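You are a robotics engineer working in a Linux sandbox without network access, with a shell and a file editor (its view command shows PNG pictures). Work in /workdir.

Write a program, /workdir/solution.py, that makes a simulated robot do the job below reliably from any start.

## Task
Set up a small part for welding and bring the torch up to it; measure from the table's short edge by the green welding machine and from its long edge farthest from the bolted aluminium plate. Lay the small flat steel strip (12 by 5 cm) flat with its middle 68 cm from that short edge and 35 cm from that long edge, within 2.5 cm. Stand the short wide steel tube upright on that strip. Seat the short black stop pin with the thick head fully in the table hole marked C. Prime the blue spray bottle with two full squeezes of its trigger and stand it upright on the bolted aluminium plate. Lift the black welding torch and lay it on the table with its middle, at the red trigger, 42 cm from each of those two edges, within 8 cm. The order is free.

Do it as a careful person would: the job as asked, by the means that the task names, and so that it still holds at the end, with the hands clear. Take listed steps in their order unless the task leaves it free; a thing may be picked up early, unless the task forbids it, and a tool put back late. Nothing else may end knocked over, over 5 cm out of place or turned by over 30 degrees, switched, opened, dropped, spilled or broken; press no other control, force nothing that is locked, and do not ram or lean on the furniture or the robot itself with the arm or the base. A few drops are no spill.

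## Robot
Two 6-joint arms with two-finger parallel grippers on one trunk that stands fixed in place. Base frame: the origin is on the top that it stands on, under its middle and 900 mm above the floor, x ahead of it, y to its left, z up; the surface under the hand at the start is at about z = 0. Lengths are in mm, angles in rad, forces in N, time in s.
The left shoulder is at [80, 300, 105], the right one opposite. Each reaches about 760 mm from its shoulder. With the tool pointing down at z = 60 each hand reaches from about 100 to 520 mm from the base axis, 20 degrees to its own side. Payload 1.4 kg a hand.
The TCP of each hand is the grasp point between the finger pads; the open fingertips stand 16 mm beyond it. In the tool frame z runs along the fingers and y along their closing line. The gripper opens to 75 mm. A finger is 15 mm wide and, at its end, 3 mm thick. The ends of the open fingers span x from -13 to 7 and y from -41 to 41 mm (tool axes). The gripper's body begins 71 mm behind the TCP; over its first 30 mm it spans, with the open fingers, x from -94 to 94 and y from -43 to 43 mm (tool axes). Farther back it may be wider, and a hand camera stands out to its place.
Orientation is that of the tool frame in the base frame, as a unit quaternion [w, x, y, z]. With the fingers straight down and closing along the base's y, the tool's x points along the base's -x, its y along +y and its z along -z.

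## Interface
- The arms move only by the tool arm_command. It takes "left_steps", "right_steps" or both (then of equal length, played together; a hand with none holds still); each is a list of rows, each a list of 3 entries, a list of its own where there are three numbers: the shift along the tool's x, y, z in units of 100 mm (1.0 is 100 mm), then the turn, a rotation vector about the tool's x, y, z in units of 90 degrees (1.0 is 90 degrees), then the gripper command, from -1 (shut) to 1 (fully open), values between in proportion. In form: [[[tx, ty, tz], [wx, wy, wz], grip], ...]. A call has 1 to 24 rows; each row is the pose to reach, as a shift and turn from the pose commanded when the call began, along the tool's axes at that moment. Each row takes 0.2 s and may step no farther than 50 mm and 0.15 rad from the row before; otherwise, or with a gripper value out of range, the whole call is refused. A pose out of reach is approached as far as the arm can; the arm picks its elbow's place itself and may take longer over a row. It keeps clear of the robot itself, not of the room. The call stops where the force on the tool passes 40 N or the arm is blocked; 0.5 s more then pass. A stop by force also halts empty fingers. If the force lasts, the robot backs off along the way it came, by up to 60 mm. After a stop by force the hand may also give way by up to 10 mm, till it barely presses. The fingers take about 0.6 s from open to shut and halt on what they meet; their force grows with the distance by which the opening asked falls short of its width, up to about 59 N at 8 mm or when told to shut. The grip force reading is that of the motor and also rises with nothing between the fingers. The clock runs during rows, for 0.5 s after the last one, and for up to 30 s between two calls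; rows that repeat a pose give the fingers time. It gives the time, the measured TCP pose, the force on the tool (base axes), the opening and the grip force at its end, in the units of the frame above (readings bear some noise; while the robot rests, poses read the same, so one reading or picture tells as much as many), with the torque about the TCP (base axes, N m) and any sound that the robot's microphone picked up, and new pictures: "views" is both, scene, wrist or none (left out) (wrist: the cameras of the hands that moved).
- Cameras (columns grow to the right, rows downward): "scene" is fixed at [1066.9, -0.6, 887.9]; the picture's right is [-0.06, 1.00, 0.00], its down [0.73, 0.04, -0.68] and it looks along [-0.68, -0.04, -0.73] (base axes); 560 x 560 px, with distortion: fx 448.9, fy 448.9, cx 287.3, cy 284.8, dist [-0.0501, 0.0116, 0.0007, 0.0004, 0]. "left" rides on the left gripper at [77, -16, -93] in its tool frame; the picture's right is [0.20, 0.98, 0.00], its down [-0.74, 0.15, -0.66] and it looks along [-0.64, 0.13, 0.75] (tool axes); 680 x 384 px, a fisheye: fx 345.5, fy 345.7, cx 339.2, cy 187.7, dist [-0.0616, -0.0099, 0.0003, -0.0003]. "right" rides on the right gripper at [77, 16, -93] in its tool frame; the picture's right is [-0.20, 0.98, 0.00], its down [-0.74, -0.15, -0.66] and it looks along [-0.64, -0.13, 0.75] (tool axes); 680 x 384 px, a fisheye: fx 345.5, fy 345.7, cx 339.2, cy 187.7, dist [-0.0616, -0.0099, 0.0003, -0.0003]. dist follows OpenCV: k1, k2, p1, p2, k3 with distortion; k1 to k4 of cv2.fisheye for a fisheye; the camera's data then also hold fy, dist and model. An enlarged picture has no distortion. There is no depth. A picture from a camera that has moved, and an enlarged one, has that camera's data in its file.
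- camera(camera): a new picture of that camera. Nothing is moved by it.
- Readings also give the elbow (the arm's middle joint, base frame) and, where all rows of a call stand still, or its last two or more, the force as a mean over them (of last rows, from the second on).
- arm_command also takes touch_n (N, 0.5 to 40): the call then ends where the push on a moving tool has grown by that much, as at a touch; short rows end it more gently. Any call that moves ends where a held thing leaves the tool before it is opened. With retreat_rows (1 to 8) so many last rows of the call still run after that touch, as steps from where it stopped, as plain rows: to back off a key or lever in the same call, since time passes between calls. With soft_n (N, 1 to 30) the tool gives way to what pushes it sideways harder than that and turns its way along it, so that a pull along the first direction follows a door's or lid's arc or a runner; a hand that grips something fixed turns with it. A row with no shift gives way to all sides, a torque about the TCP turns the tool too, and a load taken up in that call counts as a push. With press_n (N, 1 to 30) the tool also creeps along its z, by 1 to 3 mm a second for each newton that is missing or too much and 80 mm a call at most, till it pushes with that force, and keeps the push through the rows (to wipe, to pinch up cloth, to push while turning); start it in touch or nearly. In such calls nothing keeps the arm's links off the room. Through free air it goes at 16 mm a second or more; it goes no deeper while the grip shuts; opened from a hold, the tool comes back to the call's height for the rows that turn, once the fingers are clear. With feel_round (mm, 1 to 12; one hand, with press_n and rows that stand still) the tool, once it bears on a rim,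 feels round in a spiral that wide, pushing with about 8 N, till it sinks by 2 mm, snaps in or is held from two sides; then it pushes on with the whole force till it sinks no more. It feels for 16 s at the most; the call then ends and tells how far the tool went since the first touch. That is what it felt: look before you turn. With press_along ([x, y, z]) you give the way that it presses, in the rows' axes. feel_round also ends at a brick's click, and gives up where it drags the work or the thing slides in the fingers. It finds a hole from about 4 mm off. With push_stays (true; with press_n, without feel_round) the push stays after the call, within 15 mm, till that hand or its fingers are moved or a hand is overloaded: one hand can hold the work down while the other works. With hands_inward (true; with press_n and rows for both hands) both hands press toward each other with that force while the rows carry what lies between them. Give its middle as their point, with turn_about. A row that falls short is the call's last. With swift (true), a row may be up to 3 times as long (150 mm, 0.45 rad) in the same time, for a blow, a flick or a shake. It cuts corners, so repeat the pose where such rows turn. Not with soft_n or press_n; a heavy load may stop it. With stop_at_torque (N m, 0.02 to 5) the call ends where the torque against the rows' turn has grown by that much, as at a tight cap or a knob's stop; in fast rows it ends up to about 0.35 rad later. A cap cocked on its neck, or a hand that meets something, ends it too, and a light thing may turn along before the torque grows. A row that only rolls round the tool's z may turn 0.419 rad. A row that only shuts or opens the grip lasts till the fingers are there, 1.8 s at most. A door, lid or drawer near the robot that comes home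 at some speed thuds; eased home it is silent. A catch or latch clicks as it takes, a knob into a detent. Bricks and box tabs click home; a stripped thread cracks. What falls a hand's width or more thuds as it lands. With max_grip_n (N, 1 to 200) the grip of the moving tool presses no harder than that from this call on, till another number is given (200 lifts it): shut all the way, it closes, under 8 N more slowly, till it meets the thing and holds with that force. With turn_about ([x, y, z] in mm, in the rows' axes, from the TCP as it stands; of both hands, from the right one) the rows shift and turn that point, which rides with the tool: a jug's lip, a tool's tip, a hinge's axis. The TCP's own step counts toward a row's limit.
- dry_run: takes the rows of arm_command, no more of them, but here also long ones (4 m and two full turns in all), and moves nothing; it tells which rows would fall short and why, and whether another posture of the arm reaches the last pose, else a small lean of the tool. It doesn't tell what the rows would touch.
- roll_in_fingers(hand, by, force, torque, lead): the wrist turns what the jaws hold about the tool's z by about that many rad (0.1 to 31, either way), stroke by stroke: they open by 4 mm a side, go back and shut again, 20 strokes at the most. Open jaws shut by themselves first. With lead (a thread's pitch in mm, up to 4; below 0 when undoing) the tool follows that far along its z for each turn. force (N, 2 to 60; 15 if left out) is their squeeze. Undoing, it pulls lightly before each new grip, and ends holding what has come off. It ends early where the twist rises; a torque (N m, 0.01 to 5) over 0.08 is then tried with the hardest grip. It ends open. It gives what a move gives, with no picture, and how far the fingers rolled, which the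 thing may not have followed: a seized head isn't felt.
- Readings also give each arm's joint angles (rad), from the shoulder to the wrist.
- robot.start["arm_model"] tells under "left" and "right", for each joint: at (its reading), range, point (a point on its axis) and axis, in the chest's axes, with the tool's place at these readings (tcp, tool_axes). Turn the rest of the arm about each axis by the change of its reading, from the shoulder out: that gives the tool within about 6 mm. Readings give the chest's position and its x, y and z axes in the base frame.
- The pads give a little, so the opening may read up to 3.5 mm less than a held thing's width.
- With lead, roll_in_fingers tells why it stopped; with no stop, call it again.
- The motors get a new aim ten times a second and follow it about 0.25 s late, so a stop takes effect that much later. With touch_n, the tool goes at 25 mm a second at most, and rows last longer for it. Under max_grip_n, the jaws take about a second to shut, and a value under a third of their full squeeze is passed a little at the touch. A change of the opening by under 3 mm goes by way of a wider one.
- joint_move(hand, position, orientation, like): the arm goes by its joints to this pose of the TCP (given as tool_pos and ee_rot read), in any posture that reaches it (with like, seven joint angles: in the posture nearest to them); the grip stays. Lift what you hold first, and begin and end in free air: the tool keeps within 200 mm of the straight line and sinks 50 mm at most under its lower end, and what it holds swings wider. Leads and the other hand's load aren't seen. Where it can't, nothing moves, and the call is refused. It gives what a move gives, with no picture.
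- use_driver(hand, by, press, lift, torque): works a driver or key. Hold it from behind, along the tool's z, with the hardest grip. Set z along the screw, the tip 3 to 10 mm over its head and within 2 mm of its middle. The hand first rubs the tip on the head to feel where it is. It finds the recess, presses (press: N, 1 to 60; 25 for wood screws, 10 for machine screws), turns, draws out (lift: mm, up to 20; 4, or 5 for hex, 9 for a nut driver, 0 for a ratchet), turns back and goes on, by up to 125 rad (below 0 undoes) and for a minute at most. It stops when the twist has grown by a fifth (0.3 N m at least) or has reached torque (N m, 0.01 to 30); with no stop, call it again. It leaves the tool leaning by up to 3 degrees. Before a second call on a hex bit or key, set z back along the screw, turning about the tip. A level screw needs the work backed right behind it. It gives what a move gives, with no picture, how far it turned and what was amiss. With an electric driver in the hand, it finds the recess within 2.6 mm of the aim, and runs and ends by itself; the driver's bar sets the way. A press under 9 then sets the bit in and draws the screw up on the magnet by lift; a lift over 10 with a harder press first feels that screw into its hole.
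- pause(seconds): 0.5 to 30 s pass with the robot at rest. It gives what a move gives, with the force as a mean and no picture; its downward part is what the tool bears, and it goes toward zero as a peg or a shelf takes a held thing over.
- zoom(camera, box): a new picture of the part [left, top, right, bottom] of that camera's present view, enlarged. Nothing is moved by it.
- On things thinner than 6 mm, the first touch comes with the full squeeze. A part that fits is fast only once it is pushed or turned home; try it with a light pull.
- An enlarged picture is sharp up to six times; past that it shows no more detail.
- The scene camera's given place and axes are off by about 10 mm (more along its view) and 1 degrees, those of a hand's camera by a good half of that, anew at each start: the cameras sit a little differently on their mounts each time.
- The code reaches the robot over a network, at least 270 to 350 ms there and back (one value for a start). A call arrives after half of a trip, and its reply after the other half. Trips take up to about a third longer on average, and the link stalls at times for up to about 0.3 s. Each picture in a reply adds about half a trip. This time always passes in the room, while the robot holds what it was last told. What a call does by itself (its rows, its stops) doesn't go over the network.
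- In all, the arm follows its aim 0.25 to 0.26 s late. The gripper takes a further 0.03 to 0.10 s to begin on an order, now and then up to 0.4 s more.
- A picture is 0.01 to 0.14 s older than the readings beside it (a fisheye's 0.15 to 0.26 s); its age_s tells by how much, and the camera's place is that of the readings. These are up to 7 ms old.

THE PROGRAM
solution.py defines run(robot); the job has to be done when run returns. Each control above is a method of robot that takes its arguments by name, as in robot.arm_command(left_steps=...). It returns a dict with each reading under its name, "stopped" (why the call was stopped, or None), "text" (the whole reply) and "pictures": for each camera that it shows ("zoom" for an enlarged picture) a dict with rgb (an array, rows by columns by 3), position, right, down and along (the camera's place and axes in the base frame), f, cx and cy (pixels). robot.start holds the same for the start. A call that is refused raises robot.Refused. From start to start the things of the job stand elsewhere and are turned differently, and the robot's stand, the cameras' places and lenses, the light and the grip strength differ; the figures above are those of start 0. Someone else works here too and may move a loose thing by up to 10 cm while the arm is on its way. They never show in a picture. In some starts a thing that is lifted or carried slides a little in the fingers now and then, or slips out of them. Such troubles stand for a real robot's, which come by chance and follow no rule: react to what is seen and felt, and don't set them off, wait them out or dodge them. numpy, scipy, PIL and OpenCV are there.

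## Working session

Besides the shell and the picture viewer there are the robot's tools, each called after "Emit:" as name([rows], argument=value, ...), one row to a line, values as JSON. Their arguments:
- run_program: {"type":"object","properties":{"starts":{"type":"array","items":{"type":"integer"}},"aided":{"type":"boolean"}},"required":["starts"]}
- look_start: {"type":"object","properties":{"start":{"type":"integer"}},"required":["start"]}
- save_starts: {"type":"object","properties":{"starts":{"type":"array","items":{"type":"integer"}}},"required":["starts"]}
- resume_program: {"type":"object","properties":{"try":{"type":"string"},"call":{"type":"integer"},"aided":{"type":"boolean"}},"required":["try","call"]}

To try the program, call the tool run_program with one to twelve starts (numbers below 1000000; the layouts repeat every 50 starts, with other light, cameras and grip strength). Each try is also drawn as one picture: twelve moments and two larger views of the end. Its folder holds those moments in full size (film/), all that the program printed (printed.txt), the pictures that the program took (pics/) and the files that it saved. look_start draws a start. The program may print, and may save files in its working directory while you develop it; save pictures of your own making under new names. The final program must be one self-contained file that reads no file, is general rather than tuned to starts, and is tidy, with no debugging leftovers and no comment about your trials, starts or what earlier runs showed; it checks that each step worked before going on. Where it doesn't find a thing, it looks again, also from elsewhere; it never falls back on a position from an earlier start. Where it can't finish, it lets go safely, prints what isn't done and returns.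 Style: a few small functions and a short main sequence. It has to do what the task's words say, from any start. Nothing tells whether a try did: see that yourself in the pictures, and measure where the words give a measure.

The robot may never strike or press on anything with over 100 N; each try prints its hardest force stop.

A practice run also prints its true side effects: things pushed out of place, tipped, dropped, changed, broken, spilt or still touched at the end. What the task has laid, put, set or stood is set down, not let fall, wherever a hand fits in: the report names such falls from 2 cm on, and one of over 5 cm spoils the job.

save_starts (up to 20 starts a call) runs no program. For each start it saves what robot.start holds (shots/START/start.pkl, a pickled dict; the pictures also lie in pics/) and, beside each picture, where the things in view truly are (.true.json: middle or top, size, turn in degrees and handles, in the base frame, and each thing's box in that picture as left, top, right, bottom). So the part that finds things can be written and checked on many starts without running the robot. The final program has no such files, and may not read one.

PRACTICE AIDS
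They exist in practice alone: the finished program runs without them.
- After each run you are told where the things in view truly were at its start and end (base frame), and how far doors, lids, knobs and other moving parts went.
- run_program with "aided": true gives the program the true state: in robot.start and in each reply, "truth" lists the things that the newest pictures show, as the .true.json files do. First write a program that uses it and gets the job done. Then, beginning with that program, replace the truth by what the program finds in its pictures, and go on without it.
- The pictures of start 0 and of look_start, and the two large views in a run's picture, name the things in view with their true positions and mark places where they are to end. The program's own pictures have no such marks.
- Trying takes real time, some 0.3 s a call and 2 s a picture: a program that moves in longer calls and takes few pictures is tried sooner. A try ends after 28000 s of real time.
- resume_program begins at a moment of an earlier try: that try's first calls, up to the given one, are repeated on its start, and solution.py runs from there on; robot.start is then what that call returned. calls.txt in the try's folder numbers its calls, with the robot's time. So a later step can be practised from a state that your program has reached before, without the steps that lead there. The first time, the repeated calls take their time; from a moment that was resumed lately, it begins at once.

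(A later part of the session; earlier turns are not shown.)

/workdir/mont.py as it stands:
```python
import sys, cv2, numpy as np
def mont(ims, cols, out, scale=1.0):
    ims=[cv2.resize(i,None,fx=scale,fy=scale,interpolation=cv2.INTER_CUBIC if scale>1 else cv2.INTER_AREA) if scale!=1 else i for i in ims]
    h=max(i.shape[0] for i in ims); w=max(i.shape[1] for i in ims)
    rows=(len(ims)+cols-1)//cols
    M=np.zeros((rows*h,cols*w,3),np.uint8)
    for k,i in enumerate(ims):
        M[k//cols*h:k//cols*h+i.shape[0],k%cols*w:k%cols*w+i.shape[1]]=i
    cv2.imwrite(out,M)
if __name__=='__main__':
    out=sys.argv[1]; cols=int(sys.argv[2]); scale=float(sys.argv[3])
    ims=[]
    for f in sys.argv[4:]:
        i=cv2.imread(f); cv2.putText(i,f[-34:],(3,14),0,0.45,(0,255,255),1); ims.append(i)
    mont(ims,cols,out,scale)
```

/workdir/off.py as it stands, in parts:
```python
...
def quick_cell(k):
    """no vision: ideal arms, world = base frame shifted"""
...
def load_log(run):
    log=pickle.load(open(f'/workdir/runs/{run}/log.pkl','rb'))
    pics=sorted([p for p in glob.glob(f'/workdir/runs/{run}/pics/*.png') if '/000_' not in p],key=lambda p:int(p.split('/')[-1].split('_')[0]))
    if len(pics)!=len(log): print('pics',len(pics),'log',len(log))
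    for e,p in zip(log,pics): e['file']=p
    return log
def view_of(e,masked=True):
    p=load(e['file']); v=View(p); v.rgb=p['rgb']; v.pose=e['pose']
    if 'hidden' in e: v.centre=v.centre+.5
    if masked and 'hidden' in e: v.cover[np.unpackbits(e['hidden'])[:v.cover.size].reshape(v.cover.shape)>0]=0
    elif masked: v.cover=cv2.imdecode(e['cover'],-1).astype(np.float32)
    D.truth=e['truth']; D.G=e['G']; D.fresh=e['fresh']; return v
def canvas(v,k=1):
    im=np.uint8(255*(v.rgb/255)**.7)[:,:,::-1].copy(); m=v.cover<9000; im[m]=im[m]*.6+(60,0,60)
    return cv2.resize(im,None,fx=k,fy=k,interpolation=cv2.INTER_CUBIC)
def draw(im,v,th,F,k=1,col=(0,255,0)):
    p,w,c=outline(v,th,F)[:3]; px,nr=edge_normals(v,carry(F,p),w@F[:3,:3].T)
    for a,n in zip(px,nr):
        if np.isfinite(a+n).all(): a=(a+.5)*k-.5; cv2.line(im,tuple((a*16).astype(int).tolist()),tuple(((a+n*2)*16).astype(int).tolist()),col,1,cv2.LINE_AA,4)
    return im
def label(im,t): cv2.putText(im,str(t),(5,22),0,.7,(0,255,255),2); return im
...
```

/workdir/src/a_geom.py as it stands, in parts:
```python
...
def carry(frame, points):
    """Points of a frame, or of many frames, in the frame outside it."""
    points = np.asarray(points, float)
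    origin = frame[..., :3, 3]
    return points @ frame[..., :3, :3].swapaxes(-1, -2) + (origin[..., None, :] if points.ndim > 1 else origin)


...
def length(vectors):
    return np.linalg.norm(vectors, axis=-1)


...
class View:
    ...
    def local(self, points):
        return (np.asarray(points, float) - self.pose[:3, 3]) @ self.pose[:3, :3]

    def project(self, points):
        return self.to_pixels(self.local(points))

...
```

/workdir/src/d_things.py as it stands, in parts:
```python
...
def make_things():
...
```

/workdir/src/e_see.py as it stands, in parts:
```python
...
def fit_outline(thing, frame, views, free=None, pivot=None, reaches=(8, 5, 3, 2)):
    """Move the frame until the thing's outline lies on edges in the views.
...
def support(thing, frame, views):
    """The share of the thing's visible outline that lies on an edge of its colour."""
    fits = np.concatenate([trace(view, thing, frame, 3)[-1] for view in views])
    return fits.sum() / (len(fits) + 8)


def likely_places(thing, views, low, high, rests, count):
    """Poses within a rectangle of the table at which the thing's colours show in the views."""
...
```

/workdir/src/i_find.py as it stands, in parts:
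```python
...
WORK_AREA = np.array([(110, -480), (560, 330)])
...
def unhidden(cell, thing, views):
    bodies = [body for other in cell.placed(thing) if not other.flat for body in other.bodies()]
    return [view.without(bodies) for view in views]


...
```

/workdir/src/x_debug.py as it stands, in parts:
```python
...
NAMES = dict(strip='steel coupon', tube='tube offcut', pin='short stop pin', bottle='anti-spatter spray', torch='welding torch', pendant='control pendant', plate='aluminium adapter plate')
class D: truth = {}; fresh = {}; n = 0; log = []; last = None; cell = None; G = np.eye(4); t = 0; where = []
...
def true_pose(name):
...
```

```bash
cd /workdir && grep -v '^ *$' runs/021_start16/printed.txt | grep -v "'survey'\|route via" | cut -c1-200 | head -70; echo; grep -v '^ *$' runs/021_start23/printed.txt | grep -v "'survey'\|route via" | cut -c1-200 | head -120
```

```text
origin error [-10.1   0.5   0. ]
#25 101s green 0.0000
#29 113s green 0.0295
#30 121s survey: plate [-0.2 -0.   0. ] yaw 0.0 tilt None C None welder 1 [-0. -0.  0.] cpu 81
#32 121s grip bottle left w 27 o 48 heading -68 lean 1.50 margin 6 end [572.9   7.4  13. ] -150 worth 17
#34 130s bearing True
#37 137s ['locate'] bottle found 0.74 [1.  1.2 0.5] yaw -1.7 tilt 0 
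#42 144s ['locate'] bottle found 0.79 [1.1 0.7 0.5] yaw -1.0 tilt 0 
#46 149s ['locate'] bottle found 0.82 [1.2 0.6 0.5] yaw 1.2 tilt 0 
#50 156s shut 29.9
Looking again: the fingers missed the bottle
#76 214s survey: plate [-0.2 -0.   0. ] yaw 0.0 tilt None C None welder 1 [-0. -0.  0.] cpu 127
#78 214s grip bottle left w 27 o 48 heading -69 lean 1.50 margin 6 end [572.9   7.4  13. ] -150 worth 17
#80 237s bearing True
#83 245s ['locate'] bottle found 0.73 [1.3 1.2 0.5] yaw -2.0 tilt 0 
#88 251s ['locate'] bottle found 0.77 [1.3 1.2 0.5] yaw -1.1 tilt 0 
#91 255s ['locate'] bottle found 0.83 [1.3 0.1 0.5] yaw 0.8 tilt 0 
#93 260s shut 30.1
Looking again: the fingers missed the bottle
#118 315s survey: plate [-0.2 -0.   0. ] yaw 0.0 tilt None C None welder 1 [-0. -0.  0.] cpu 172
#120 315s grip bottle left w 27 o 48 heading -69 lean 1.50 margin 6 end [572.9   7.4  13. ] -150 worth 17
#122 338s bearing True
#125 345s ['locate'] bottle found 0.72 [1.  1.3 0.5] yaw -2.4 tilt 0 
#130 352s ['locate'] bottle found 0.77 [1.1 1.  0.5] yaw -1.3 tilt 0 
#134 357s ['locate'] bottle found 0.73 [2.7 2.  0.5] yaw 2.4 tilt 0 
#137 363s shut 29.9
Looking again: the fingers missed the bottle
#162 418s survey: plate [-0.2 -0.   0. ] yaw 0.0 tilt None C None welder 1 [-0. -0.  0.] cpu 217
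#164 418s grip bottle left w 27 o 48 heading -68 lean 1.50 margin 6 end [572.9   7.4  13. ] -150 worth 17
#166 441s bearing True
#169 448s ['locate'] bottle found 0.71 [1.6 1.8 0.5] yaw -1.8 tilt 0 
#174 454s ['locate'] bottle found 0.78 [1.3 1.3 0.5] yaw -1.9 tilt 0 
#178 460s ['locate'] bottle found 0.78 [1.5 1.4 0.5] yaw 2.4 tilt 0 
#183 468s shut 30.3
Looking again: the fingers missed the bottle
#208 523s survey: plate [-0.2 -0.   0. ] yaw 0.0 tilt None C None welder 1 [-0. -0.  0.] cpu 260
#210 523s grip bottle left w 27 o 48 heading -69 lean 1.50 margin 6 end [572.9   7.4  13. ] -150 worth 17
#212 547s bearing True
#215 554s ['locate'] bottle found 0.76 [0.5 1.1 0.5] yaw -1.9 tilt 0 
#223 564s ['locate'] bottle found 0.72 [0.4 2.1 0.5] yaw -1.3 tilt 0 
#227 569s ['locate'] bottle found 0.75 [-0.4  1.8  0.5] yaw 0.8 tilt 0 
#230 574s shut 29.9
Looking again: the fingers missed the bottle
NOT done: stand the bottle on the plate
NOT done: prime the bottle
NOT done: lay the strip in its place
NOT done: stand the tube on the strip
NOT done: seat the pin in hole C
NOT done: lay the torch in its place
#233 579s END cpu 270

origin error [9.  7.9 0. ]
Looking again: no free way for the right hand
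#41 134s green 0.0000
#45 147s green 0.0181
#46 155s survey: plate [-0.2 -0.   0. ] yaw 0.0 tilt None C None welder 1 [-0. -0.  0.] cpu 103
#48 155s grip bottle right w 27 o 48 heading -9 lean 1.50 margin 4 end [571.9 -90.6  13. ] 90 worth 17
#51 166s bearing True
#55 176s ['locate'] bottle found 0.51 [-1.3 -3.1  0.5] yaw 0.2 tilt 0 searched
#62 193s ['locate'] bottle found 0.59 [-3.3 -3.6  0.5] yaw -3.7 tilt 0 
#66 198s ['locate'] bottle found 0.61 [-3.  -1.7  0.5] yaw -6.5 tilt 0 
#68 203s shut 31.7
Looking again: the fingers missed the bottle
#97 274s survey: plate [-0.2 -0.   0. ] yaw 0.0 tilt None C None welder 1 [-0. -0.  0.] cpu 177
   #99 dry: right hand would fall short: row 1, 2 (row 1: the arm would meet the robot's body; short by 25.0 mm and 0.541 rad; another posture
#101 274s grip bottle right w 23 o 75 heading -269 lean 1.05 margin 5 end [571.9 -90.6  13. ] 30 worth 16
   #103 stop: None [('right hand out of reach, approached as far as the arm can', 'row 9 (row 9: joint 4 at its end (1 is at the shoulder); short by 6.0 mm and 0.052 rad)')]
Looking again: the right hand was stopped on its way
   #104 stop: None [('right hand out of reach, approached as far as the arm can', 'row 4 (row 4: joint 4 at its end (1 is at the shoulder); short by 19.0 mm and 0.07 rad)')]
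#129 368s survey: plate [-0.2 -0.   0. ] yaw 0.0 tilt None C None welder 1 [-0. -0.  0.] cpu 220
#131 368s grip bottle right w 27 o 48 heading -11 lean 1.50 margin 4 end [571.9 -90.6  13. ] 90 worth 17
#134 394s bearing True
#139 405s ['locate'] bottle found 0.63 [-0.8 -3.7  0.5] yaw -0.7 tilt 0 
#144 411s ['locate'] bottle found 0.62 [-2.8 -4.7  0.5] yaw -2.4 tilt 0 
#149 418s ['locate'] bottle found 0.58 [-3.6 -4.3  0.5] yaw -5.6 tilt 0 
#152 423s shut 31.3
Looking again: the fingers missed the bottle
#179 488s survey: plate [-0.2 -0.   0. ] yaw 0.0 tilt None C None welder 1 [-0. -0.  0.] cpu 271
#181 488s grip bottle right w 27 o 48 heading -11 lean 1.50 margin 4 end [571.9 -90.6  13. ] 90 worth 17
#184 512s bearing True
#188 522s ['locate'] bottle found 0.64 [-1.3 -4.8  0.5] yaw -0.8 tilt 0 
#194 529s ['locate'] bottle found 0.68 [-1.5 -5.1  0.5] yaw -0.8 tilt 0 
#200 537s ['locate'] bottle found 0.57 [-3.8 -4.8  0.5] yaw -6.4 tilt 0 
#204 542s grip bottle right w 27 o 48 heading -18 lean 1.50 margin 4 end [571.9 -90.6  13. ] 90 worth 17
#207 546s ['locate'] bottle found 0.65 [-0.9 -4.5  0.5] yaw -1.3 tilt 0 
#213 553s ['locate'] bottle found 0.67 [-1.7 -5.2  0.5] yaw -0.8 tilt 0 
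#218 560s ['locate'] bottle found 0.58 [-3.9 -4.8  0.5] yaw -6.6 tilt 0 
#222 565s grip bottle right w 27 o 48 heading -18 lean 1.50 margin 4 end [571.9 -90.6  13. ] 90 worth 17
#225 568s ['locate'] bottle found 0.65 [-0.7 -4.1  0.5] yaw -1.2 tilt 0 
#230 575s ['locate'] bottle found 0.67 [-2.  -5.1  0.5] yaw -0.9 tilt 0 
#234 580s ['locate'] bottle found 0.57 [-4.1 -5.   0.5] yaw -6.8 tilt 0 
#238 586s grip bottle right w 27 o 48 heading -18 lean 1.50 margin 4 end [571.9 -90.6  13. ] 90 worth 17
#241 589s ['locate'] bottle found 0.63 [-0.6 -4.5  0.5] yaw -1.6 tilt 0 
#245 594s ['locate'] bottle found 0.70 [-1.6 -4.9  0.5] yaw -0.8 tilt 0 
#251 602s ['locate'] bottle found 0.57 [-3.8 -5.1  0.5] yaw -6.2 tilt 0 
#255 608s grip bottle right w 27 o 48 heading -18 lean 1.50 margin 4 end [571.9 -90.6  13. ] 90 worth 17
#258 611s ['locate'] bottle found 0.62 [-0.6 -5.1  0.5] yaw -1.7 tilt 0 
#263 618s ['locate'] bottle found 0.68 [-1.9 -5.4  0.5] yaw -1.1 tilt 0 
#270 627s ['locate'] bottle found 0.58 [-3.8 -4.6  0.5] yaw -6.4 tilt 0 
Looking again: no hand got to the bottle
Traceback (most recent call last):
  File "solution.py", line 1565, in run
    carry_out(cell, step)
    ~~~~~~~~~^^^^^^^^^^^^
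  File "solution.py", line 1549, in carry_out
    step.work(cell, thing)
    ~~~~~~~~~^^^^^^^^^^^^^
  File "solution.py", line 1452, in stand_bottle
    move_thing(cell, bottle, ends[merits >= merits.max() - 3])
    ~~~~~~~~~~^^^^^^^^^^^^^^^^^^^^^^^^^^^^^^^^^^^^^^^^^^^^^^^^
  File "solution.py", line 1352, in move_thing
    put_down(cell, pick_up(cell, thing, ends), ends, lower)
                   ~~~~~~~^^^^^^^^^^^^^^^^^^^
  File "solution.py", line 1295, in pick_up
    raise Failed(f"no hand got to the {thing.name}")
<run_path>.Failed: no hand got to the bottle
During handling of the above exception, another exception occurred:
Traceback (most recent call last):
  File "solution.py", line 1667, in run
    try: real_run(robot)
         ~~~~~~~~^^^^^^^
  File "solution.py", line 1568, in run
    make_safe(cell)
    ~~~~~~~~~^^^^^^
  File "solution.py", line 1398, in make_safe
    withdraw(hand)
    ~~~~~~~~^^^^^^
  File "solution.py", line 1283, in withdraw
    hand.move(backed(hand.tool(), BACK) if goal is None else goal, 20)
    ~~~~~~~~~^^^^^^^^^^^^^^^^^^^^^^^^^^^^^^^^^^^^^^^^^^^^^^^^^^^^^^^^^
  File "solution.py", line 858, in move
    stopped = self.play(between(self.tool(), goal, shares), **options)
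  File "solution.py", line 1624, in g
    try: r = f(*a, **k)
             ~^^^^^^^^^
  File "solution.py", line 847, in play
    reply = self.robot.arm_command(**self.rows(tools), **options)
  File "solution.py", line 1586, in call
    r = _f(**kw); D.n += 1; take(r)
Refused: row 4 steps farther than a row can; nothing moved
#272 632s END cpu 298
```

```bash
cd /workdir && cat t_show.py t_plan.py; grep -v '^ *$' runs/021_start25/printed.txt | grep -v "'survey'\|route via" | cut -c1-200 | head -24; grep -v '^ *$' runs/021_start23/printed.txt | cut -c1-200 | head -30
```

```text
"""t_show.py RUN THING calls... : the views at these calls with truth (green) and the next logged estimate (red)"""
from off import *
run,name=sys.argv[1:3]; calls=[int(a) for a in sys.argv[3:]]
log=load_log(run); T=make_things()[name]; ims=[]
for i,e in enumerate(log):
    if e['call'] in calls:
        v=view_of(e); im=canvas(v); F=true_pose(name); draw(im,v,T,F)
        j=i+1+(e['hand'] is not None); E=log[min(j,len(log)-1)]['things'][name]
        if E is not None: draw(im,v,T,E,1,(0,0,255))
        im=label(im,'%d true %.2f est %.2f'%(e['call'],support(T,F,[v]),support(T,E,[v]) if E is not None else 0))
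        ims.append(cv2.resize(im,None,fx=500/im.shape[0],fy=500/im.shape[0],interpolation=cv2.INTER_AREA))
rows=[np.hstack(ims[i:i+2]) for i in range(0,len(ims),2)]; W=max(r.shape[1] for r in rows)
cv2.imwrite('viz/a.png',np.vstack([np.pad(r,((0,0),(0,W-r.shape[1]),(0,0))) for r in rows]))
from off import *
G_["P"]=lambda *a:None; Hand.reaches=lambda *a:True
for k in [int(a) for a in sys.argv[1:]] or range(30):
    c=quick_cell(k); T=c.things; c.random=np.random.default_rng(0); c.welder_side=1; c.hole_c=np.array([331.8,-187.4+D.dy,0]); c.holes=grid_points(np.array([-74.6,574.6+D.dy-23*PITCH]),TABLE_HOLES)
    out=[]; t0=time.time()
    def goto(c,h,g):
        w=route(c,h,g); out.append('r%d'%len(w) if len(w)>1 else ''); put(h,g)
    G_['travel']=goto
    def rest_(c,*hs):
        for h in hs or c.hands: goto(c,h,h.lookouts[-1])
    def mv(c,th,ends,lower=None):
        for _ in range(3):
            ch=choose_grip(c,th,ends)
            if ch: break
            out.append('ROOM('); make_room(c,th,ends); out.append(')')
        h,g,tool=ch; m=end_worths(c,h,th,tool,g.opening,ends); e=ends[m.argmax()]
        out.append('%s %s%d m%.0f w%.0f'%(th.name,h.name[0],g.opening,work_margins(c,h,(th.pose@g.skew@tool)[None],g.opening)[0],m.max()))
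        goto(c,h,backed(th.pose@g.skew@tool,BACK)); put(h,raised(th.pose@tool,LIFT)); h.load,h.hold,o=th,inv(tool),h.opening; h.opening=g.width
        goto(c,h,raised(e,HOVER-min(e[2,3],0))@tool); h.load=None; h.opening=o; th.pose=e; put(h,backed(e@tool,BACK)); rest_(c)
    G_['move_thing']=mv; G_['pick_up']=mv; G_['lift']=G_['put_down']=lambda *a:None
    try:
        rest_(c)
        for s in STEPS:
            if s.work is prime_bottle:
                m,h,tool=best_squeeze(c,T['bottle'].pose); out.append('sq%s%.0f'%(h.name[0],m))
            else: s.work(c,T[s.thing])
    except Failed as e: out.append('FAILED '+str(e))
    print(k,'%.0fs'%(time.time()-t0),' '.join(o for o in out if o),flush=True)
origin error [-6.3 -3.1  0. ]
#27 103s green 0.0000
#30 114s green 0.0168
#31 122s survey: plate [-0.2 -0.   0. ] yaw 0.0 tilt None C [-0. -0.  0.] welder 1 [-0. -0.  0.] cpu 80
#32 122s grip bottle left w 27 o 48 heading -41 lean 1.50 margin 6 end [572.9   7.3  13. ] -135 worth 17
#34 130s bearing True
#37 137s ['locate'] bottle found 0.79 [2.6 0.6 0.5] yaw -0.5 tilt 0 
#41 142s ['locate'] bottle found 0.71 [5.1 1.2 0.5] yaw -0.7 tilt 0 
#44 147s ['locate'] bottle found 0.73 [5.7 1.  0.5] yaw -1.3 tilt 0 
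#46 152s shut 31.6
Looking again: the fingers missed the bottle
#71 209s survey: plate [-0.2 -0.   0. ] yaw 0.0 tilt None C [-0. -0.  0.] welder 1 [-0. -0.  0.] cpu 117
#72 209s grip bottle left w 27 o 48 heading -42 lean 1.50 margin 6 end [572.9   7.3  13. ] -135 worth 17
#74 225s bearing True
#77 232s ['locate'] bottle found 0.78 [1.9 0.3 0.5] yaw -0.4 tilt 0 
#82 238s ['locate'] bottle found 0.73 [5.1 1.4 0.5] yaw -0.4 tilt 0 
#86 244s ['locate'] bottle found 0.70 [5.8 1.4 0.5] yaw -0.7 tilt 0 
#87 248s shut 31.5
Looking again: the fingers missed the bottle
#113 306s survey: plate [-0.2 -0.   0. ] yaw 0.0 tilt None C [-0. -0.  0.] welder 1 [-0. -0.  0.] cpu 156
#114 306s grip bottle left w 27 o 48 heading -42 lean 1.50 margin 6 end [572.9   7.3  13. ] -135 worth 17
#116 321s bearing True
#119 328s ['locate'] bottle found 0.79 [2.3 0.5 0.5] yaw -0.4 tilt 0 
#124 334s ['locate'] bottle found 0.71 [5.  1.4 0.5] yaw -0.6 tilt 0 
origin error [9.  7.9 0. ]
#5 0s ['survey'] bottle found 0.74 [0.1 0.6 0.5] yaw 2.2 tilt 0 searched
#5 0s ['survey'] pendant found 0.53 no truth searched
Looking again: no free way for the right hand
#14 34s ['survey'] bottle found 0.78 [0.3 1.1 0.5] yaw -0.5 tilt 0 
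#14 34s ['survey'] pendant found 0.60 no truth 
#14 34s route via 2
#17 51s route via 2
#25 59s ['survey'] bottle found 0.75 [-0.   0.6  0.5] yaw 0.8 tilt 0 
#25 59s ['survey'] pendant found 0.58 [ 1.3 -0.3 -0. ] yaw 0.6 tilt 0 
#25 59s route via 1
#30 77s route via 1
#32 83s route via 1
#37 93s route via 1
#39 100s ['survey'] bottle found 0.71 [0.1 0.7 0.5] yaw 1.3 tilt 0 
#39 100s ['survey'] pendant found 0.54 [ 1.3  1.1 -0. ] yaw 0.6 tilt 0 searched
#39 100s ['survey'] torch found 0.64 [-0.1 -0.4  0. ] yaw 0.1 tilt 90 searched
#39 100s ['survey'] pin found 0.77 [0.2 0.3 0. ] yaw 0.0 tilt 0 searched
#39 100s ['survey'] strip found 0.86 [0.4 0.5 0. ] yaw 0.2 tilt 0 searched
#39 100s ['survey'] tube found 0.62 [0.3 0.5 0. ] yaw 0.0 tilt 0 searched
#41 134s green 0.0000
#41 134s route via 1
#45 147s green 0.0181
#46 155s survey: plate [-0.2 -0.   0. ] yaw 0.0 tilt None C None welder 1 [-0. -0.  0.] cpu 103
#48 155s grip bottle right w 27 o 48 heading -9 lean 1.50 margin 4 end [571.9 -90.6  13. ] 90 worth 17
#48 155s route via 1
#51 166s bearing True
#51 166s route via 1
#55 176s ['locate'] bottle found 0.51 [-1.3 -3.1  0.5] yaw 0.2 tilt 0 searched
#62 193s ['locate'] bottle found 0.59 [-3.3 -3.6  0.5] yaw -3.7 tilt 0 
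```

```bash
cd /workdir && grep -v '^ *$' runs/021_start13/printed.txt | grep -v "route via" | cut -c1-200 | sed -n '1,200p' | grep -n -i "pin\|Looking\|stop\|pressed" | head -120
```

```text
9:#30 82s ['survey'] pin LOST  searched
23:#67 223s pressed 7 [582.4 -85.9  14.1] [3.8, 2.2, 2.7]
45:#139 366s pressed 7 [ 252.  -129.5    6. ] [-0.6, -2.1, 5.3]
46:Looking again: something is in the way under the strip
49:#149 385s pressed 7 [ 357.8 -314.2   -0.2] [-1.8, 0.2, 6.8]
58:#177 452s ['survey'] pin found 0.49 [ -0.8  12.1 -20. ] yaw 0.0 tilt 0 LYING searched
69:#200 514s pressed 7 [ 250.1 -131.    -0.6] [1.7, 1.1, 7.7]
79:Looking again: the place for the tube has changed
81:#236 595s pressed 7 [ 254.5 -262.6   -0.5] [-1.7, -0.4, 9.2]
90:#265 662s ['survey'] pin found 0.58 [ 1.9 10.7 -1. ] yaw 0.0 tilt 90 LYING searched
101:#290 720s pressed 7 [ 250.3 -129.7   -0.4] [-0.3, 0.6, 4.9]
111:#318 783s pressed 7 [ 250.1 -129.6    6. ] [0.7, 0.0, 8.1]
113:#324 794s grip pin NONE
114:#324 794s grip pin NONE
115:#324 794s grip pin NONE
116:#324 794s grip pin NONE
117:Looking again: no hand can move the pin from where it is
123:#341 840s ['survey'] pin found 0.59 [ 2.  10.6 -1. ] yaw 0.0 tilt 90 LYING 
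127:#341 840s grip pin NONE
128:#341 840s grip pin NONE
129:#341 840s grip pin NONE
130:#341 840s grip pin NONE
131:Looking again: no hand can move the pin from where it is
137:#357 891s ['survey'] pin found 0.51 [ 1.9  7.6 -1. ] yaw 0.0 tilt 90 LYING searched
141:#357 891s grip pin NONE
142:#357 891s grip pin NONE
143:#357 891s grip pin NONE
144:#357 891s grip pin NONE
145:Looking again: no hand can move the pin from where it is
150:NOT done: seat the pin in hole C
```

```bash
cd /workdir && grep -v '^ *$' runs/021_start13/printed.txt | grep -v "route via" | cut -c1-200 | sed -n '1,95p'; ls runs/021_start13 runs/021_start13/film
```

```text
origin error [ 8.5 12.3  0. ]
#5 0s ['survey'] bottle found 0.67 [ 0.6 -1.5  0.5] yaw -2.1 tilt 0 searched
#5 0s ['survey'] pendant found 0.71 no truth searched
#17 42s ['survey'] bottle found 0.74 [ 0.8 -0.7  0.5] yaw -1.1 tilt 0 
#17 42s ['survey'] pendant found 0.65 [ 1.1 -0.3 -0. ] yaw -179.8 tilt 0 
#30 82s ['survey'] bottle found 0.69 [ 0.7 -1.   0.5] yaw 0.7 tilt 0 
#30 82s ['survey'] pendant found 0.63 [ 1.1  1.3 -0. ] yaw -179.8 tilt 0 
#30 82s ['survey'] torch found 0.62 [-0.2 -1.   0. ] yaw -0.0 tilt 90 searched
#30 82s ['survey'] pin LOST  searched
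#30 82s ['survey'] strip found 0.78 [0.4 0.1 0. ] yaw 0.1 tilt 0 searched
#30 82s ['survey'] tube found 0.66 [0.2 0.  0. ] yaw 0.0 tilt 0 searched
#32 116s green 0.0000
#35 128s green 0.0190
#36 135s survey: plate [-0.2 -0.   0. ] yaw 0.0 tilt None C [-0.  0.  0.] welder 1 [-0. -0.  0.] cpu 87
#38 135s grip bottle right w 23 o 75 heading -62 lean 1.05 margin 10 end [571.8 -90.5  13. ] -165 worth 15
#41 144s bearing True
#45 154s ['locate'] bottle found 0.65 [ 1.6 -2.6  0.5] yaw -2.1 tilt 0 
#49 161s ['locate'] bottle found 0.54 [ 0.8 -2.6  0.5] yaw -2.6 tilt 0 searched
#53 177s ['locate'] bottle found 0.57 [ 2.3 -4.6  0.5] yaw -0.3 tilt 0 
#55 182s shut 23.8
#58 184s held bottle 23.8 0.65 [ 1.9 -4.1 -0.9] yaw -0.2 tilt 2 est tilt 2.5 tcp [ -3.6   0.2 209. ]
#62 204s held bottle 23.8 0.66 [0.1 1.1 1.4] yaw 1.2 tilt 3 est tilt 3.0 tcp [ -7.8   2.  209.9]
#67 223s pressed 7 [582.4 -85.9  14.1] [3.8, 2.2, 2.7]
#72 228s ['locate'] bottle found 0.72 [0.5 0.8 0.5] yaw -1.5 tilt 0 
#78 250s bearing True
#81 259s ['locate'] bottle found 0.78 [1.3 1.  0.5] yaw -0.2 tilt 0 
#85 265s ['locate'] bottle found 0.82 [1.2 0.8 0.5] yaw -0.8 tilt 0 
#89 270s ['locate'] bottle found 0.82 [1.5 1.  0.5] yaw -1.3 tilt 0 
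   #91 heard click
#91 276s shut 46.5
#93 279s squeeze True
#95 279s ['locate'] bottle found 0.63 [ 2.8  3.9 -0.5] yaw 1.7 tilt 1 
   #99 heard click
#99 288s shut 44.8
#101 291s squeeze True
#103 291s ['locate'] bottle found 0.52 [ 4.8  4.1 -1.5] yaw -9.5 tilt 3 searched
#111 311s ['locate'] bottle found 0.63 [2.4 1.6 0.5] yaw 1.4 tilt 0 
#114 323s grip strip right w 50 o 70 heading -270 lean 0.00 margin 10 end [ 250. -130.    0.] 135 worth 18
#117 328s ['locate'] strip found 0.90 [0.1 0.3 0. ] yaw -0.1 tilt 0 
#122 336s ['locate'] strip found 0.89 [ 0.1  0.2 -0. ] yaw -0.2 tilt 0 
#127 343s ['locate'] strip found 0.85 [ 0.2  0.  -0. ] yaw -0.0 tilt 0 
#128 348s shut 49.4
#131 350s held strip 49.4 0.80 [-0.1 -0.4  0.2] yaw -0.3 tilt 0 est tilt 0.2 tcp [ 0.1  0.5 16.6]
#135 358s held strip 49.4 0.77 [0.2 0.  0.4] yaw 0.1 tilt 1 est tilt 0.7 tcp [-0.7  0.3 16.6]
#139 366s pressed 7 [ 252.  -129.5    6. ] [-0.6, -2.1, 5.3]
Looking again: something is in the way under the strip
#142 368s held strip 49.4 0.75 [ 0.5 -0.1 -0.1] yaw -0.0 tilt 0 est tilt 0.4 tcp [-0.6  0.2 16.6]
#146 377s held strip 49.4 0.78 [-0.1 -1.6 -0.3] yaw -0.4 tilt 0 est tilt 0.2 tcp [ 1.   0.6 16.6]
#149 385s pressed 7 [ 357.8 -314.2   -0.2] [-1.8, 0.2, 6.8]
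#154 390s ['locate'] strip found 0.82 [ 0.5 -0.1  0. ] yaw 0.4 tilt 0 
#161 396s ['survey'] bottle found 0.78 [ 0.2 -0.4  0.5] yaw -0.1 tilt 0 
#161 396s ['survey'] pendant found 0.72 [ 1.3 -4.1 -0. ] yaw -179.9 tilt 0 
#167 412s ['survey'] bottle found 0.76 [ 0.3 -0.5  0.5] yaw 0.1 tilt 0 
#167 412s ['survey'] pendant found 0.73 [ 0.8  1.4 -0. ] yaw 179.9 tilt 0 
#177 452s ['survey'] bottle found 0.73 [ 0.3 -0.6  0.5] yaw 0.3 tilt 0 
#177 452s ['survey'] pendant found 0.65 [ 0.8  1.7 -0. ] yaw -179.9 tilt 0 
#177 452s ['survey'] torch found 0.62 [-0.1 -1.   0. ] yaw 0.0 tilt 90 
#177 452s ['survey'] pin found 0.49 [ -0.8  12.1 -20. ] yaw 0.0 tilt 0 LYING searched
#177 452s ['survey'] strip found 0.82 [ 0.6 -0.2  0. ] yaw 0.3 tilt 0 
#177 452s ['survey'] tube found 0.69 [0.2 0.  0. ] yaw 0.0 tilt 0 
#177 452s survey: plate [-0.2 -0.   0. ] yaw 0.0 tilt None C [-0.  0.  0.] welder 1 [-0. -0.  0.] cpu 214
#178 452s grip strip right w 50 o 70 heading -270 lean 0.00 margin 10 end [ 250. -130.    0.] 60 worth 7
#181 475s ['locate'] strip found 0.82 [ 0.4 -0.2  0. ] yaw 0.3 tilt 0 
#186 482s ['locate'] strip found 0.81 [ 0.4 -0.   0. ] yaw 0.3 tilt 0 
#190 488s ['locate'] strip found 0.79 [ 0.4 -0.4  0. ] yaw 0.2 tilt 0 
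#191 493s shut 49.6
#194 495s held strip 49.6 0.79 [-0.1 -0.7 -0.1] yaw 0.1 tilt 1 est tilt 0.3 tcp [ 0.4  0.5 16. ]
#198 504s held strip 49.6 0.74 [1.1 0.5 0.1] yaw 0.0 tilt 0 est tilt 0.3 tcp [-1.   0.6 16. ]
#200 514s pressed 7 [ 250.1 -131.    -0.6] [1.7, 1.1, 7.7]
#205 519s ['locate'] strip found 0.86 [-0.1  0.5  0. ] yaw 0.0 tilt 0 
#208 526s grip tube right w 38 o 64 heading 90 lean 0.00 margin 13 end [ 248.9 -130.5    6. ] 0 worth 6
#211 535s ['locate'] tube found 0.73 [ 0.1 -0.   0. ] yaw 0.0 tilt 0 
#216 544s ['locate'] tube found 0.67 [0. 0. 0.] yaw 0.0 tilt 0 
#221 551s ['locate'] tube found 0.58 [-0.5  0.5  0. ] yaw 0.0 tilt 0 
#223 556s shut 36.7
#226 558s held tube 36.7 0.52 [-0.9  0.2 -0.1] yaw 0.0 tilt 0 est tilt 0.5 tcp [-0.  -0.6 22.4]
#229 568s held tube 36.7 0.60 [0.3 0.2 0.1] yaw 0.0 tilt 1 est tilt 0.3 tcp [-0.4 -0.2 22.4]
#229 568s ['put_down'] strip found 0.76 [1.7 1.1 0. ] yaw -0.3 tilt 0 searched
Looking again: the place for the tube has changed
#233 581s held tube 36.7 0.50 [ 0.3  0.6 -0.4] yaw 0.0 tilt 1 est tilt 0.6 tcp [-0.4 -0.7 22.4]
#236 595s pressed 7 [ 254.5 -262.6   -0.5] [-1.7, -0.4, 9.2]
#241 600s ['locate'] tube found 0.74 [ 0.7 -0.1  0. ] yaw 0.0 tilt 0 
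#248 606s ['survey'] bottle found 0.78 [ 0.1 -0.2  0.5] yaw 0.1 tilt 0 
#248 606s ['survey'] pendant found 0.76 [ 0.9 -4.2 -0. ] yaw 180.0 tilt 0 
#254 621s ['survey'] bottle found 0.81 [ 0.2 -0.4  0.5] yaw -0.1 tilt 0 
#254 621s ['survey'] pendant found 0.65 [ 1.1  0.9 -0. ] yaw -179.7 tilt 0 
#265 662s ['survey'] bottle found 0.74 [ 0.3 -0.6  0.5] yaw -0.0 tilt 0 
#265 662s ['survey'] pendant found 0.63 [ 1.1  1.3 -0. ] yaw -179.7 tilt 0 
#265 662s ['survey'] torch found 0.61 [-0. -1.  0.] yaw -0.0 tilt 90 
#265 662s ['survey'] pin found 0.58 [ 1.9 10.7 -1. ] yaw 0.0 tilt 90 LYING searched
#265 662s ['survey'] strip found 0.80 [0.9 0.3 0. ] yaw 0.2 tilt 0 
#265 662s ['survey'] tube found 0.66 [0.6 0.  0. ] yaw 0.0 tilt 0 
#265 662s survey: plate [-0.2 -0.   0. ] yaw 0.0 tilt None C [-0.  0.  0.] welder 1 [-0. -0.  0.] cpu 302
#266 662s grip strip right w 50 o 70 heading 60 lean 0.00 margin 10 end [ 250. -130.    0.] 135 worth 18
#269 680s ['locate'] strip found 0.86 [0.6 0.6 0. ] yaw -0.3 tilt 0 
runs/021_start13:
calls.txt
film
film.png
log.pkl
pics
printed.txt
solution.py

runs/021_start13/film:
00_0s.png
01_40s.png
02_71s.png
03_124s.png
04_161s.png
05_217s.png
06_289s.png
07_360s.png
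08_452s.png
09_568s.png
10_754s.png
11_892s.png
```

```bash
cd /workdir && cat > t_x.py <<'E'
from off import *
run=sys.argv[1]; name=sys.argv[2]; a,b=int(sys.argv[3]),int(sys.argv[4])
log=load_log(run); T=make_things()[name]; ims=[]
D.truth=log[-1]['truth']
for i,e in enumerate(log):
    if a<=e['call']<=b:
        v=view_of(e)
        if NAMES[name] not in D.truth: continue
        F=true_pose(name); c=v.project(carry(F,T.middle))
        if not np.isfinite(c).all() or not (0<c[0]<v.rgb.shape[1] and 0<c[1]<v.rgb.shape[0]): print(e['call'],'out'); continue
        s=v.focus[0]/length(v.local(carry(F,T.middle)))*(T.radius+30)
        k=150/s; im=canvas(v,k); draw(im,v,T,F,k)
        im=np.pad(im,((200,200),(200,200),(0,0))); x,y=(c*k+200).astype(int); im=im[y-160:y+160,x-160:x+160].copy()
        ims.append(label(im,'%d %s %.2f'%(e['call'],e['hand'],support(T,F,[v]))))
while len(ims)%4: ims.append(ims[0]*0)
cv2.imwrite('viz/a.png',np.vstack([np.hstack(ims[i:i+4]) for i in range(0,len(ims),4)]))
E
cp t_x.py t_crop.py; python3 t_crop.py 021_start13 pin 0 36
```

```text
3 out
4 out
5 out
15 out
17 out
21 out
32 out
35 out
```

View /workdir/viz/a.png

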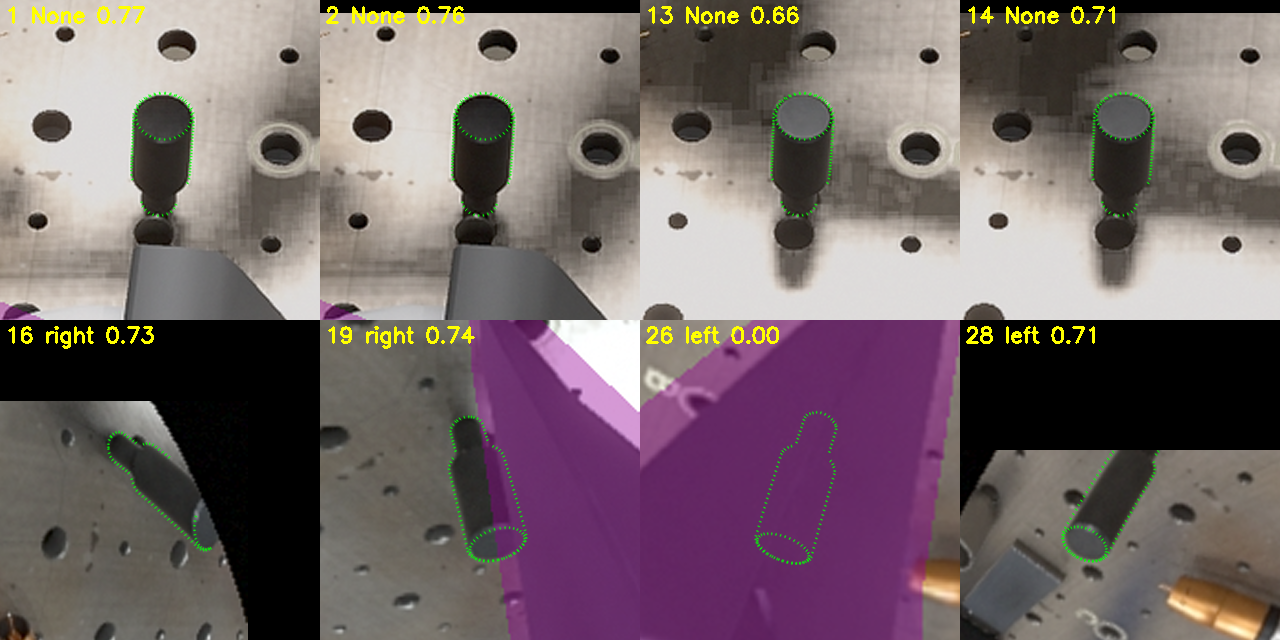

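View /workdir/runs/021_start13/film.png

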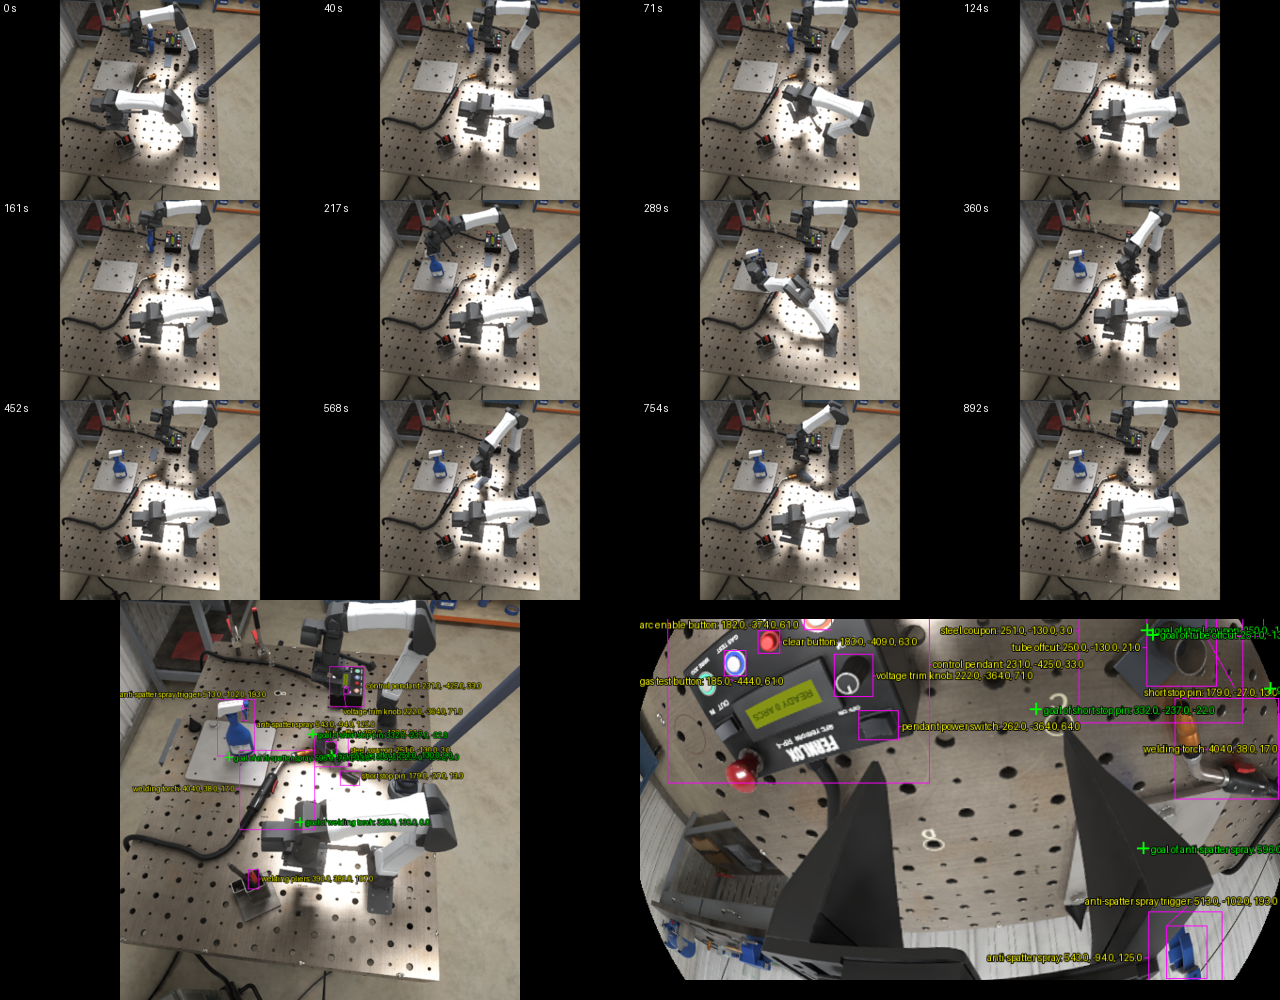

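```bash
cd /workdir && cat > t_x.py <<'E'
from off import *
run=sys.argv[1]; name=sys.argv[2]; a,b=int(sys.argv[3]),int(sys.argv[4])
log=load_log(run); c=quick_cell(int(run.split('start')[1])); T=c.things[name]
es=[e for e in log if a<=e['call']<=b]; views=[view_of(e) for e in es]
nxt=[e for e in log if e['call']>b][0]
for n,t in c.things.items(): t.pose=nxt['things'][n] if n in ('bottle','pendant','torch','plate') else None
c.origin=es[0]['origin']; F=true_pose(name); print('true',F[:3,3])
views=unhidden(c,T,views)
for rests in (T.rests[:1],T.rests[1:]):
  for g in likely_places(T,views,*(c.origin[:2]+WORK_AREA),rests,12):
    f=fit_outline(T,g,views,reaches=(8,8,5,3,2)); print(g[:3,3],f[:3,3],'%.2f'%support(T,f,views))
print('truth',support(T,F,views), [round(support(T,F,[v]),2) for v in views])
E
python3 t_x.py 021_start13 pin 13 29;  python3 t_x.py 021_start13 pin 162 176
```

```text
true [253.8 -66.6   0. ]
[250.5 -49.2   0. ] [252.5 -47.7   0. ] 0.33
[ 203.3 -212.8    0. ] [ 205.9 -202.     0. ] 0.24
[492.7 164.7   0. ] [492.1 165.    0. ] 0.33
[482.4 139.4   0. ] [485.3 134.4   0. ] 0.38
[478.1 124.3   0. ] [486.7 125.    0. ] 0.28
[ 223.6 -343.3    0. ] [ 230.2 -349.9    0. ] 0.21
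[ 199.4 -183.6    0. ] [ 202.4 -201.8    0. ] 0.23
[ 256.4 -346.9    0. ] [ 257.9 -350.2    0. ] 0.13
[ 277.7 -354.4    0. ] [ 270.9 -354.2    0. ] 0.20
[ 195.  -324.3    0. ] [ 196.2 -319.     0. ] 0.19
[455.  107.9   0. ] [457. 113.   0.] 0.25
[203.3 -41.2   0. ] [207.1 -52.4   0. ] 0.24
[245.7 -16.8  12.3] [251.2 -20.8  12.3] 0.37
[516.7 135.7  12.3] [504.7 138.3  12.3] 0.34
[ 195.  -267.4   12.3] [ 207.2 -259.1   12.3] 0.33
[ 243.4 -116.4   12.3] [ 254.2 -106.9   12.3] 0.40
[500.2 191.8  12.3] [502.5 185.1  12.3] 0.36
[482.1 133.5  12.3] [490.4 133.   12.3] 0.34
[ 181.8 -197.1   12.3] [ 191.9 -186.6   12.3] 0.24
[230.7 -25.3  12.3] [242.2  -9.   12.3] 0.29
[ 172.4 -244.6   12.3] [ 163.5 -243.4   12.3] 0.35
[283.1 -75.   12.3] [278.3 -82.7  12.3] 0.27
[524.2 207.1  12.3] [523.9 213.4  12.3] 0.41
[500.4 147.1  12.3] [497.4 150.4  12.3] 0.40
truth 0.7584674155528496 [np.float64(0.66), np.float64(0.71), np.float64(0.0), np.float64(0.73), np.float64(0.0), np.float64(0.74), np.float64(0.0), np.float64(0.0), np.float64(0.71)]
true [253.8 -66.6   0. ]
[250.7 -50.8   0. ] [252.1 -47.2   0. ] 0.38
[ 223.3 -325.4    0. ] [ 220.9 -319.     0. ] 0.11
[ 198.8 -212.7    0. ] [ 201.5 -201.5    0. ] 0.23
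[492.7 164.9   0. ] [491.1 165.5   0. ] 0.31
[482.  139.8   0. ] [485.3 134.7   0. ] 0.35
[ 202.9 -189.     0. ] [ 201.5 -201.4    0. ] 0.23
[ 278.1 -355.4    0. ] [ 267.8 -362.1    0. ] 0.23
[ 369.8 -467.6    0. ] [ 365.  -465.2    0. ] 0.24
[204.  -40.8   0. ] [204.9 -31.4   0. ] 0.21
[434.   65.3   0. ] [442.9  66.7   0. ] 0.23
[ 200.1 -249.3    0. ] [ 199.5 -240.1    0. ] 0.29
[429.4 160.9   0. ] [438.1 162.9   0. ] 0.14
[ 243.8 -116.4   12.3] [ 258.8 -107.3   12.3] 0.47
[247.3 -29.   12.3] [250.8 -22.3  12.3] 0.49
[281.3 -75.9  12.3] [280.9 -79.   12.3] 0.32
[ 192.9 -267.7   12.3] [ 198.  -258.6   12.3] 0.35
[ 204.6 -186.    12.3] [ 207.2 -185.5   12.3] 0.25
[274.3 -59.6  12.3] [267.3 -59.7  12.3] 0.22
[481.8 133.8  12.3] [489.4 133.1  12.3] 0.35
[224.7 -42.3  12.3] [210.8 -39.   12.3] 0.27
[522.  207.2  12.3] [524.4 212.9  12.3] 0.39
[283.3 -93.2  12.3] [284.8 -98.1  12.3] 0.34
[517.6 144.1  12.3] [513.2 146.4  12.3] 0.38
[533.8 145.6  12.3] [523.4 141.4  12.3] 0.35
truth 0.7452971903535275 [np.float64(0.7), np.float64(0.73), np.float64(0.0), np.float64(0.0), np.float64(0.0), np.float64(0.0), np.float64(0.0), np.float64(0.0), np.float64(0.69)]
```

```bash
cd /workdir && cat t_search.py | head -40; cat t_loc.py; cat ed.py; python3 - <<'E'
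from off import *
log=load_log('021_start13')
print([(e['call'],e['hand'],e['where']) for e in log[:40]])
E
```

```text
from off import *
runs=sorted(glob.glob('runs/016_*'))
name=sys.argv[1]; mode=sys.argv[2]
for r in runs:
    log=load_log(r[5:]); V=[view_of(e) for e in log]; T=make_things(); O=D.G[:3,3]
    first=log[0]['truth']; D.truth.setdefault('control pendant', dict(centre=[231, -375 + D.truth['welding table']['top'][1]+10, 33], yaw=-88))
    for n in T: T[n].pose=true_pose(n)
    order=['bottle','pendant','torch','pin','strip','tube']; th=T[name]
    views={'first':V[:1],'scene':V[-3:-1],'all':V[1:-1],'wrist':V[1:-3]}[mode]
    views=[v.without([b for n in order[:order.index(name)] if n!='strip' for b in T[n].bodies()]) for v in views]
    t0=time.time(); out=[]
    G=likely_places(th,views,O[:2]+(110,-480),O[:2]+(540,330),th.rests[:1],int(sys.argv[3])); t1=time.time()
    for g in G:
        f=fit_outline(th,g,views); out.append('%s%.2f(%.0f)'%('*' if differs(th,f,th.pose)<12 else '',support(th,f,views),differs(th,f,th.pose)))
    f=fit_outline(th,th.pose,views)
    print(r[-2:],'%.1f %.1fs'%(t1-t0,time.time()-t1),' '.join(out),'| %.2f'%support(th,f,views),off(th,f)[:34])
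"""replay logged locates: t_loc.py THING VARIANT runs..."""
from off import *
import re
def cases(run,name):
    log=load_log(run); idx={e['call']:i for i,e in enumerate(log)}
    for m in re.finditer(r"#(\d+) \d+s \['locate'\] %s found"%name,open(f'runs/{run}/printed.txt').read()):
        i=idx[int(m.group(1))]; e=log[i]
        yield int(m.group(1)),e,[view_of(log[i-1]),view_of(e)]
if __name__=='__main__':
    name,var=sys.argv[1:3]; T=make_things()[name]
    mix=np.float32((-1.2,0,0.6))
    if var=='pale': T.parts=[(p,PALE if k>=6 else c) for k,(p,c) in enumerate(T.parts)]
    if var=='allpale': T.parts=[(p,PALE) for k,(p,c) in enumerate(T.parts)]
    if var=='mix': T.parts=[(p,mix if k>=6 else c) for k,(p,c) in enumerate(T.parts)]
    if var=='allmix': T.parts=[(p,mix if c.any() else c) for k,(p,c) in enumerate(T.parts)]
    out=[]
    for run in sys.argv[3:]:
        for call,e,V in cases(run,name):
            F=true_pose(name); F[2,3]=e['things'][name][2,3]
            f=fit_outline(T,F,V); g=gd(F,f); out.append((length(g[:2]),abs(g[5]),support(T,f,V)))
    out=np.array(out); np.set_printoptions(precision=2)
    print(var,len(out),'xy',np.percentile(out[:,0],[50,80,95,100]),'yaw',np.percentile(out[:,1],[50,80,90,95,100]),'support',np.percentile(out[:,2],[0,5,20,50]))
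    if len(sys.argv)>3:
        rng=np.random.default_rng(0); fs=[]
        for run in sys.argv[3:]:
            for call,e,V in list(cases(run,name))[::2]:
                F=true_pose(name); a=rng.uniform(0,6.3); F0=nudged(F,np.r_[rng.uniform(30,100)*np.array([np.cos(a),np.sin(a),0]),0,0,rng.normal()*.5])
                try: f=fit_outline(T,F0,V)
                except Exception as x: print('exc',repr(x)[:80]); continue
                if differs(T,f,F)>10: fs.append(support(T,f,V))
        print('   false',len(fs),np.percentile(fs,[50,80,95,100]))
def sub(p,*pairs):
    p='/workdir/src/'+p; s=open(p).read()
    for a,b in zip(pairs[::2],pairs[1::2]):
        assert a in s,(p,a); s=s.replace(a,b)
    open(p,'w').write(s)
def cut(p,start,end,new):
    p='/workdir/src/'+p; s=open(p).read(); a=s.index(start); b=s.index(end,a+1) if end else len(s)
    open(p,'w').write(s[:a]+new+s[b:])
[(1, None, ['survey']), (2, None, ['survey']), (3, None, ['survey']), (4, 'right', ['survey']), (5, 'left', ['survey']), (13, None, ['survey']), (14, None, ['survey']), (15, None, ['survey']), (16, 'right', ['survey']), (17, 'left', ['survey']), (19, 'right', ['survey']), (21, 'right', ['survey']), (26, 'left', ['survey']), (28, 'left', ['survey']), (32, 'right', ['survey', 'find_welder']), (35, 'left', ['survey', 'find_welder']), (41, 'right', ['learn_near']), (44, 'right', ['locate']), (45, None, ['locate']), (48, 'right', ['locate']), (49, None, ['locate']), (52, 'right', ['locate']), (53, None, ['locate']), (57, 'right', ['put_down', 'locate_held']), (58, None, ['put_down', 'locate_held']), (61, 'right', ['put_down', 'locate_held']), (62, None, ['put_down', 'locate_held']), (71, 'right', ['put_down', 'locate']), (72, None, ['put_down', 'locate']), (78, 'left', ['learn_near']), (80, 'left',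 ['locate']), (81, None, ['locate']), (84, 'left', ['locate']), (85, None, ['locate']), (88, 'left', ['locate']), (89, None, ['locate']), (94, 'left', ['locate']), (95, None, ['locate']), (102, 'left', ['locate']), (103, None, ['locate'])]
```

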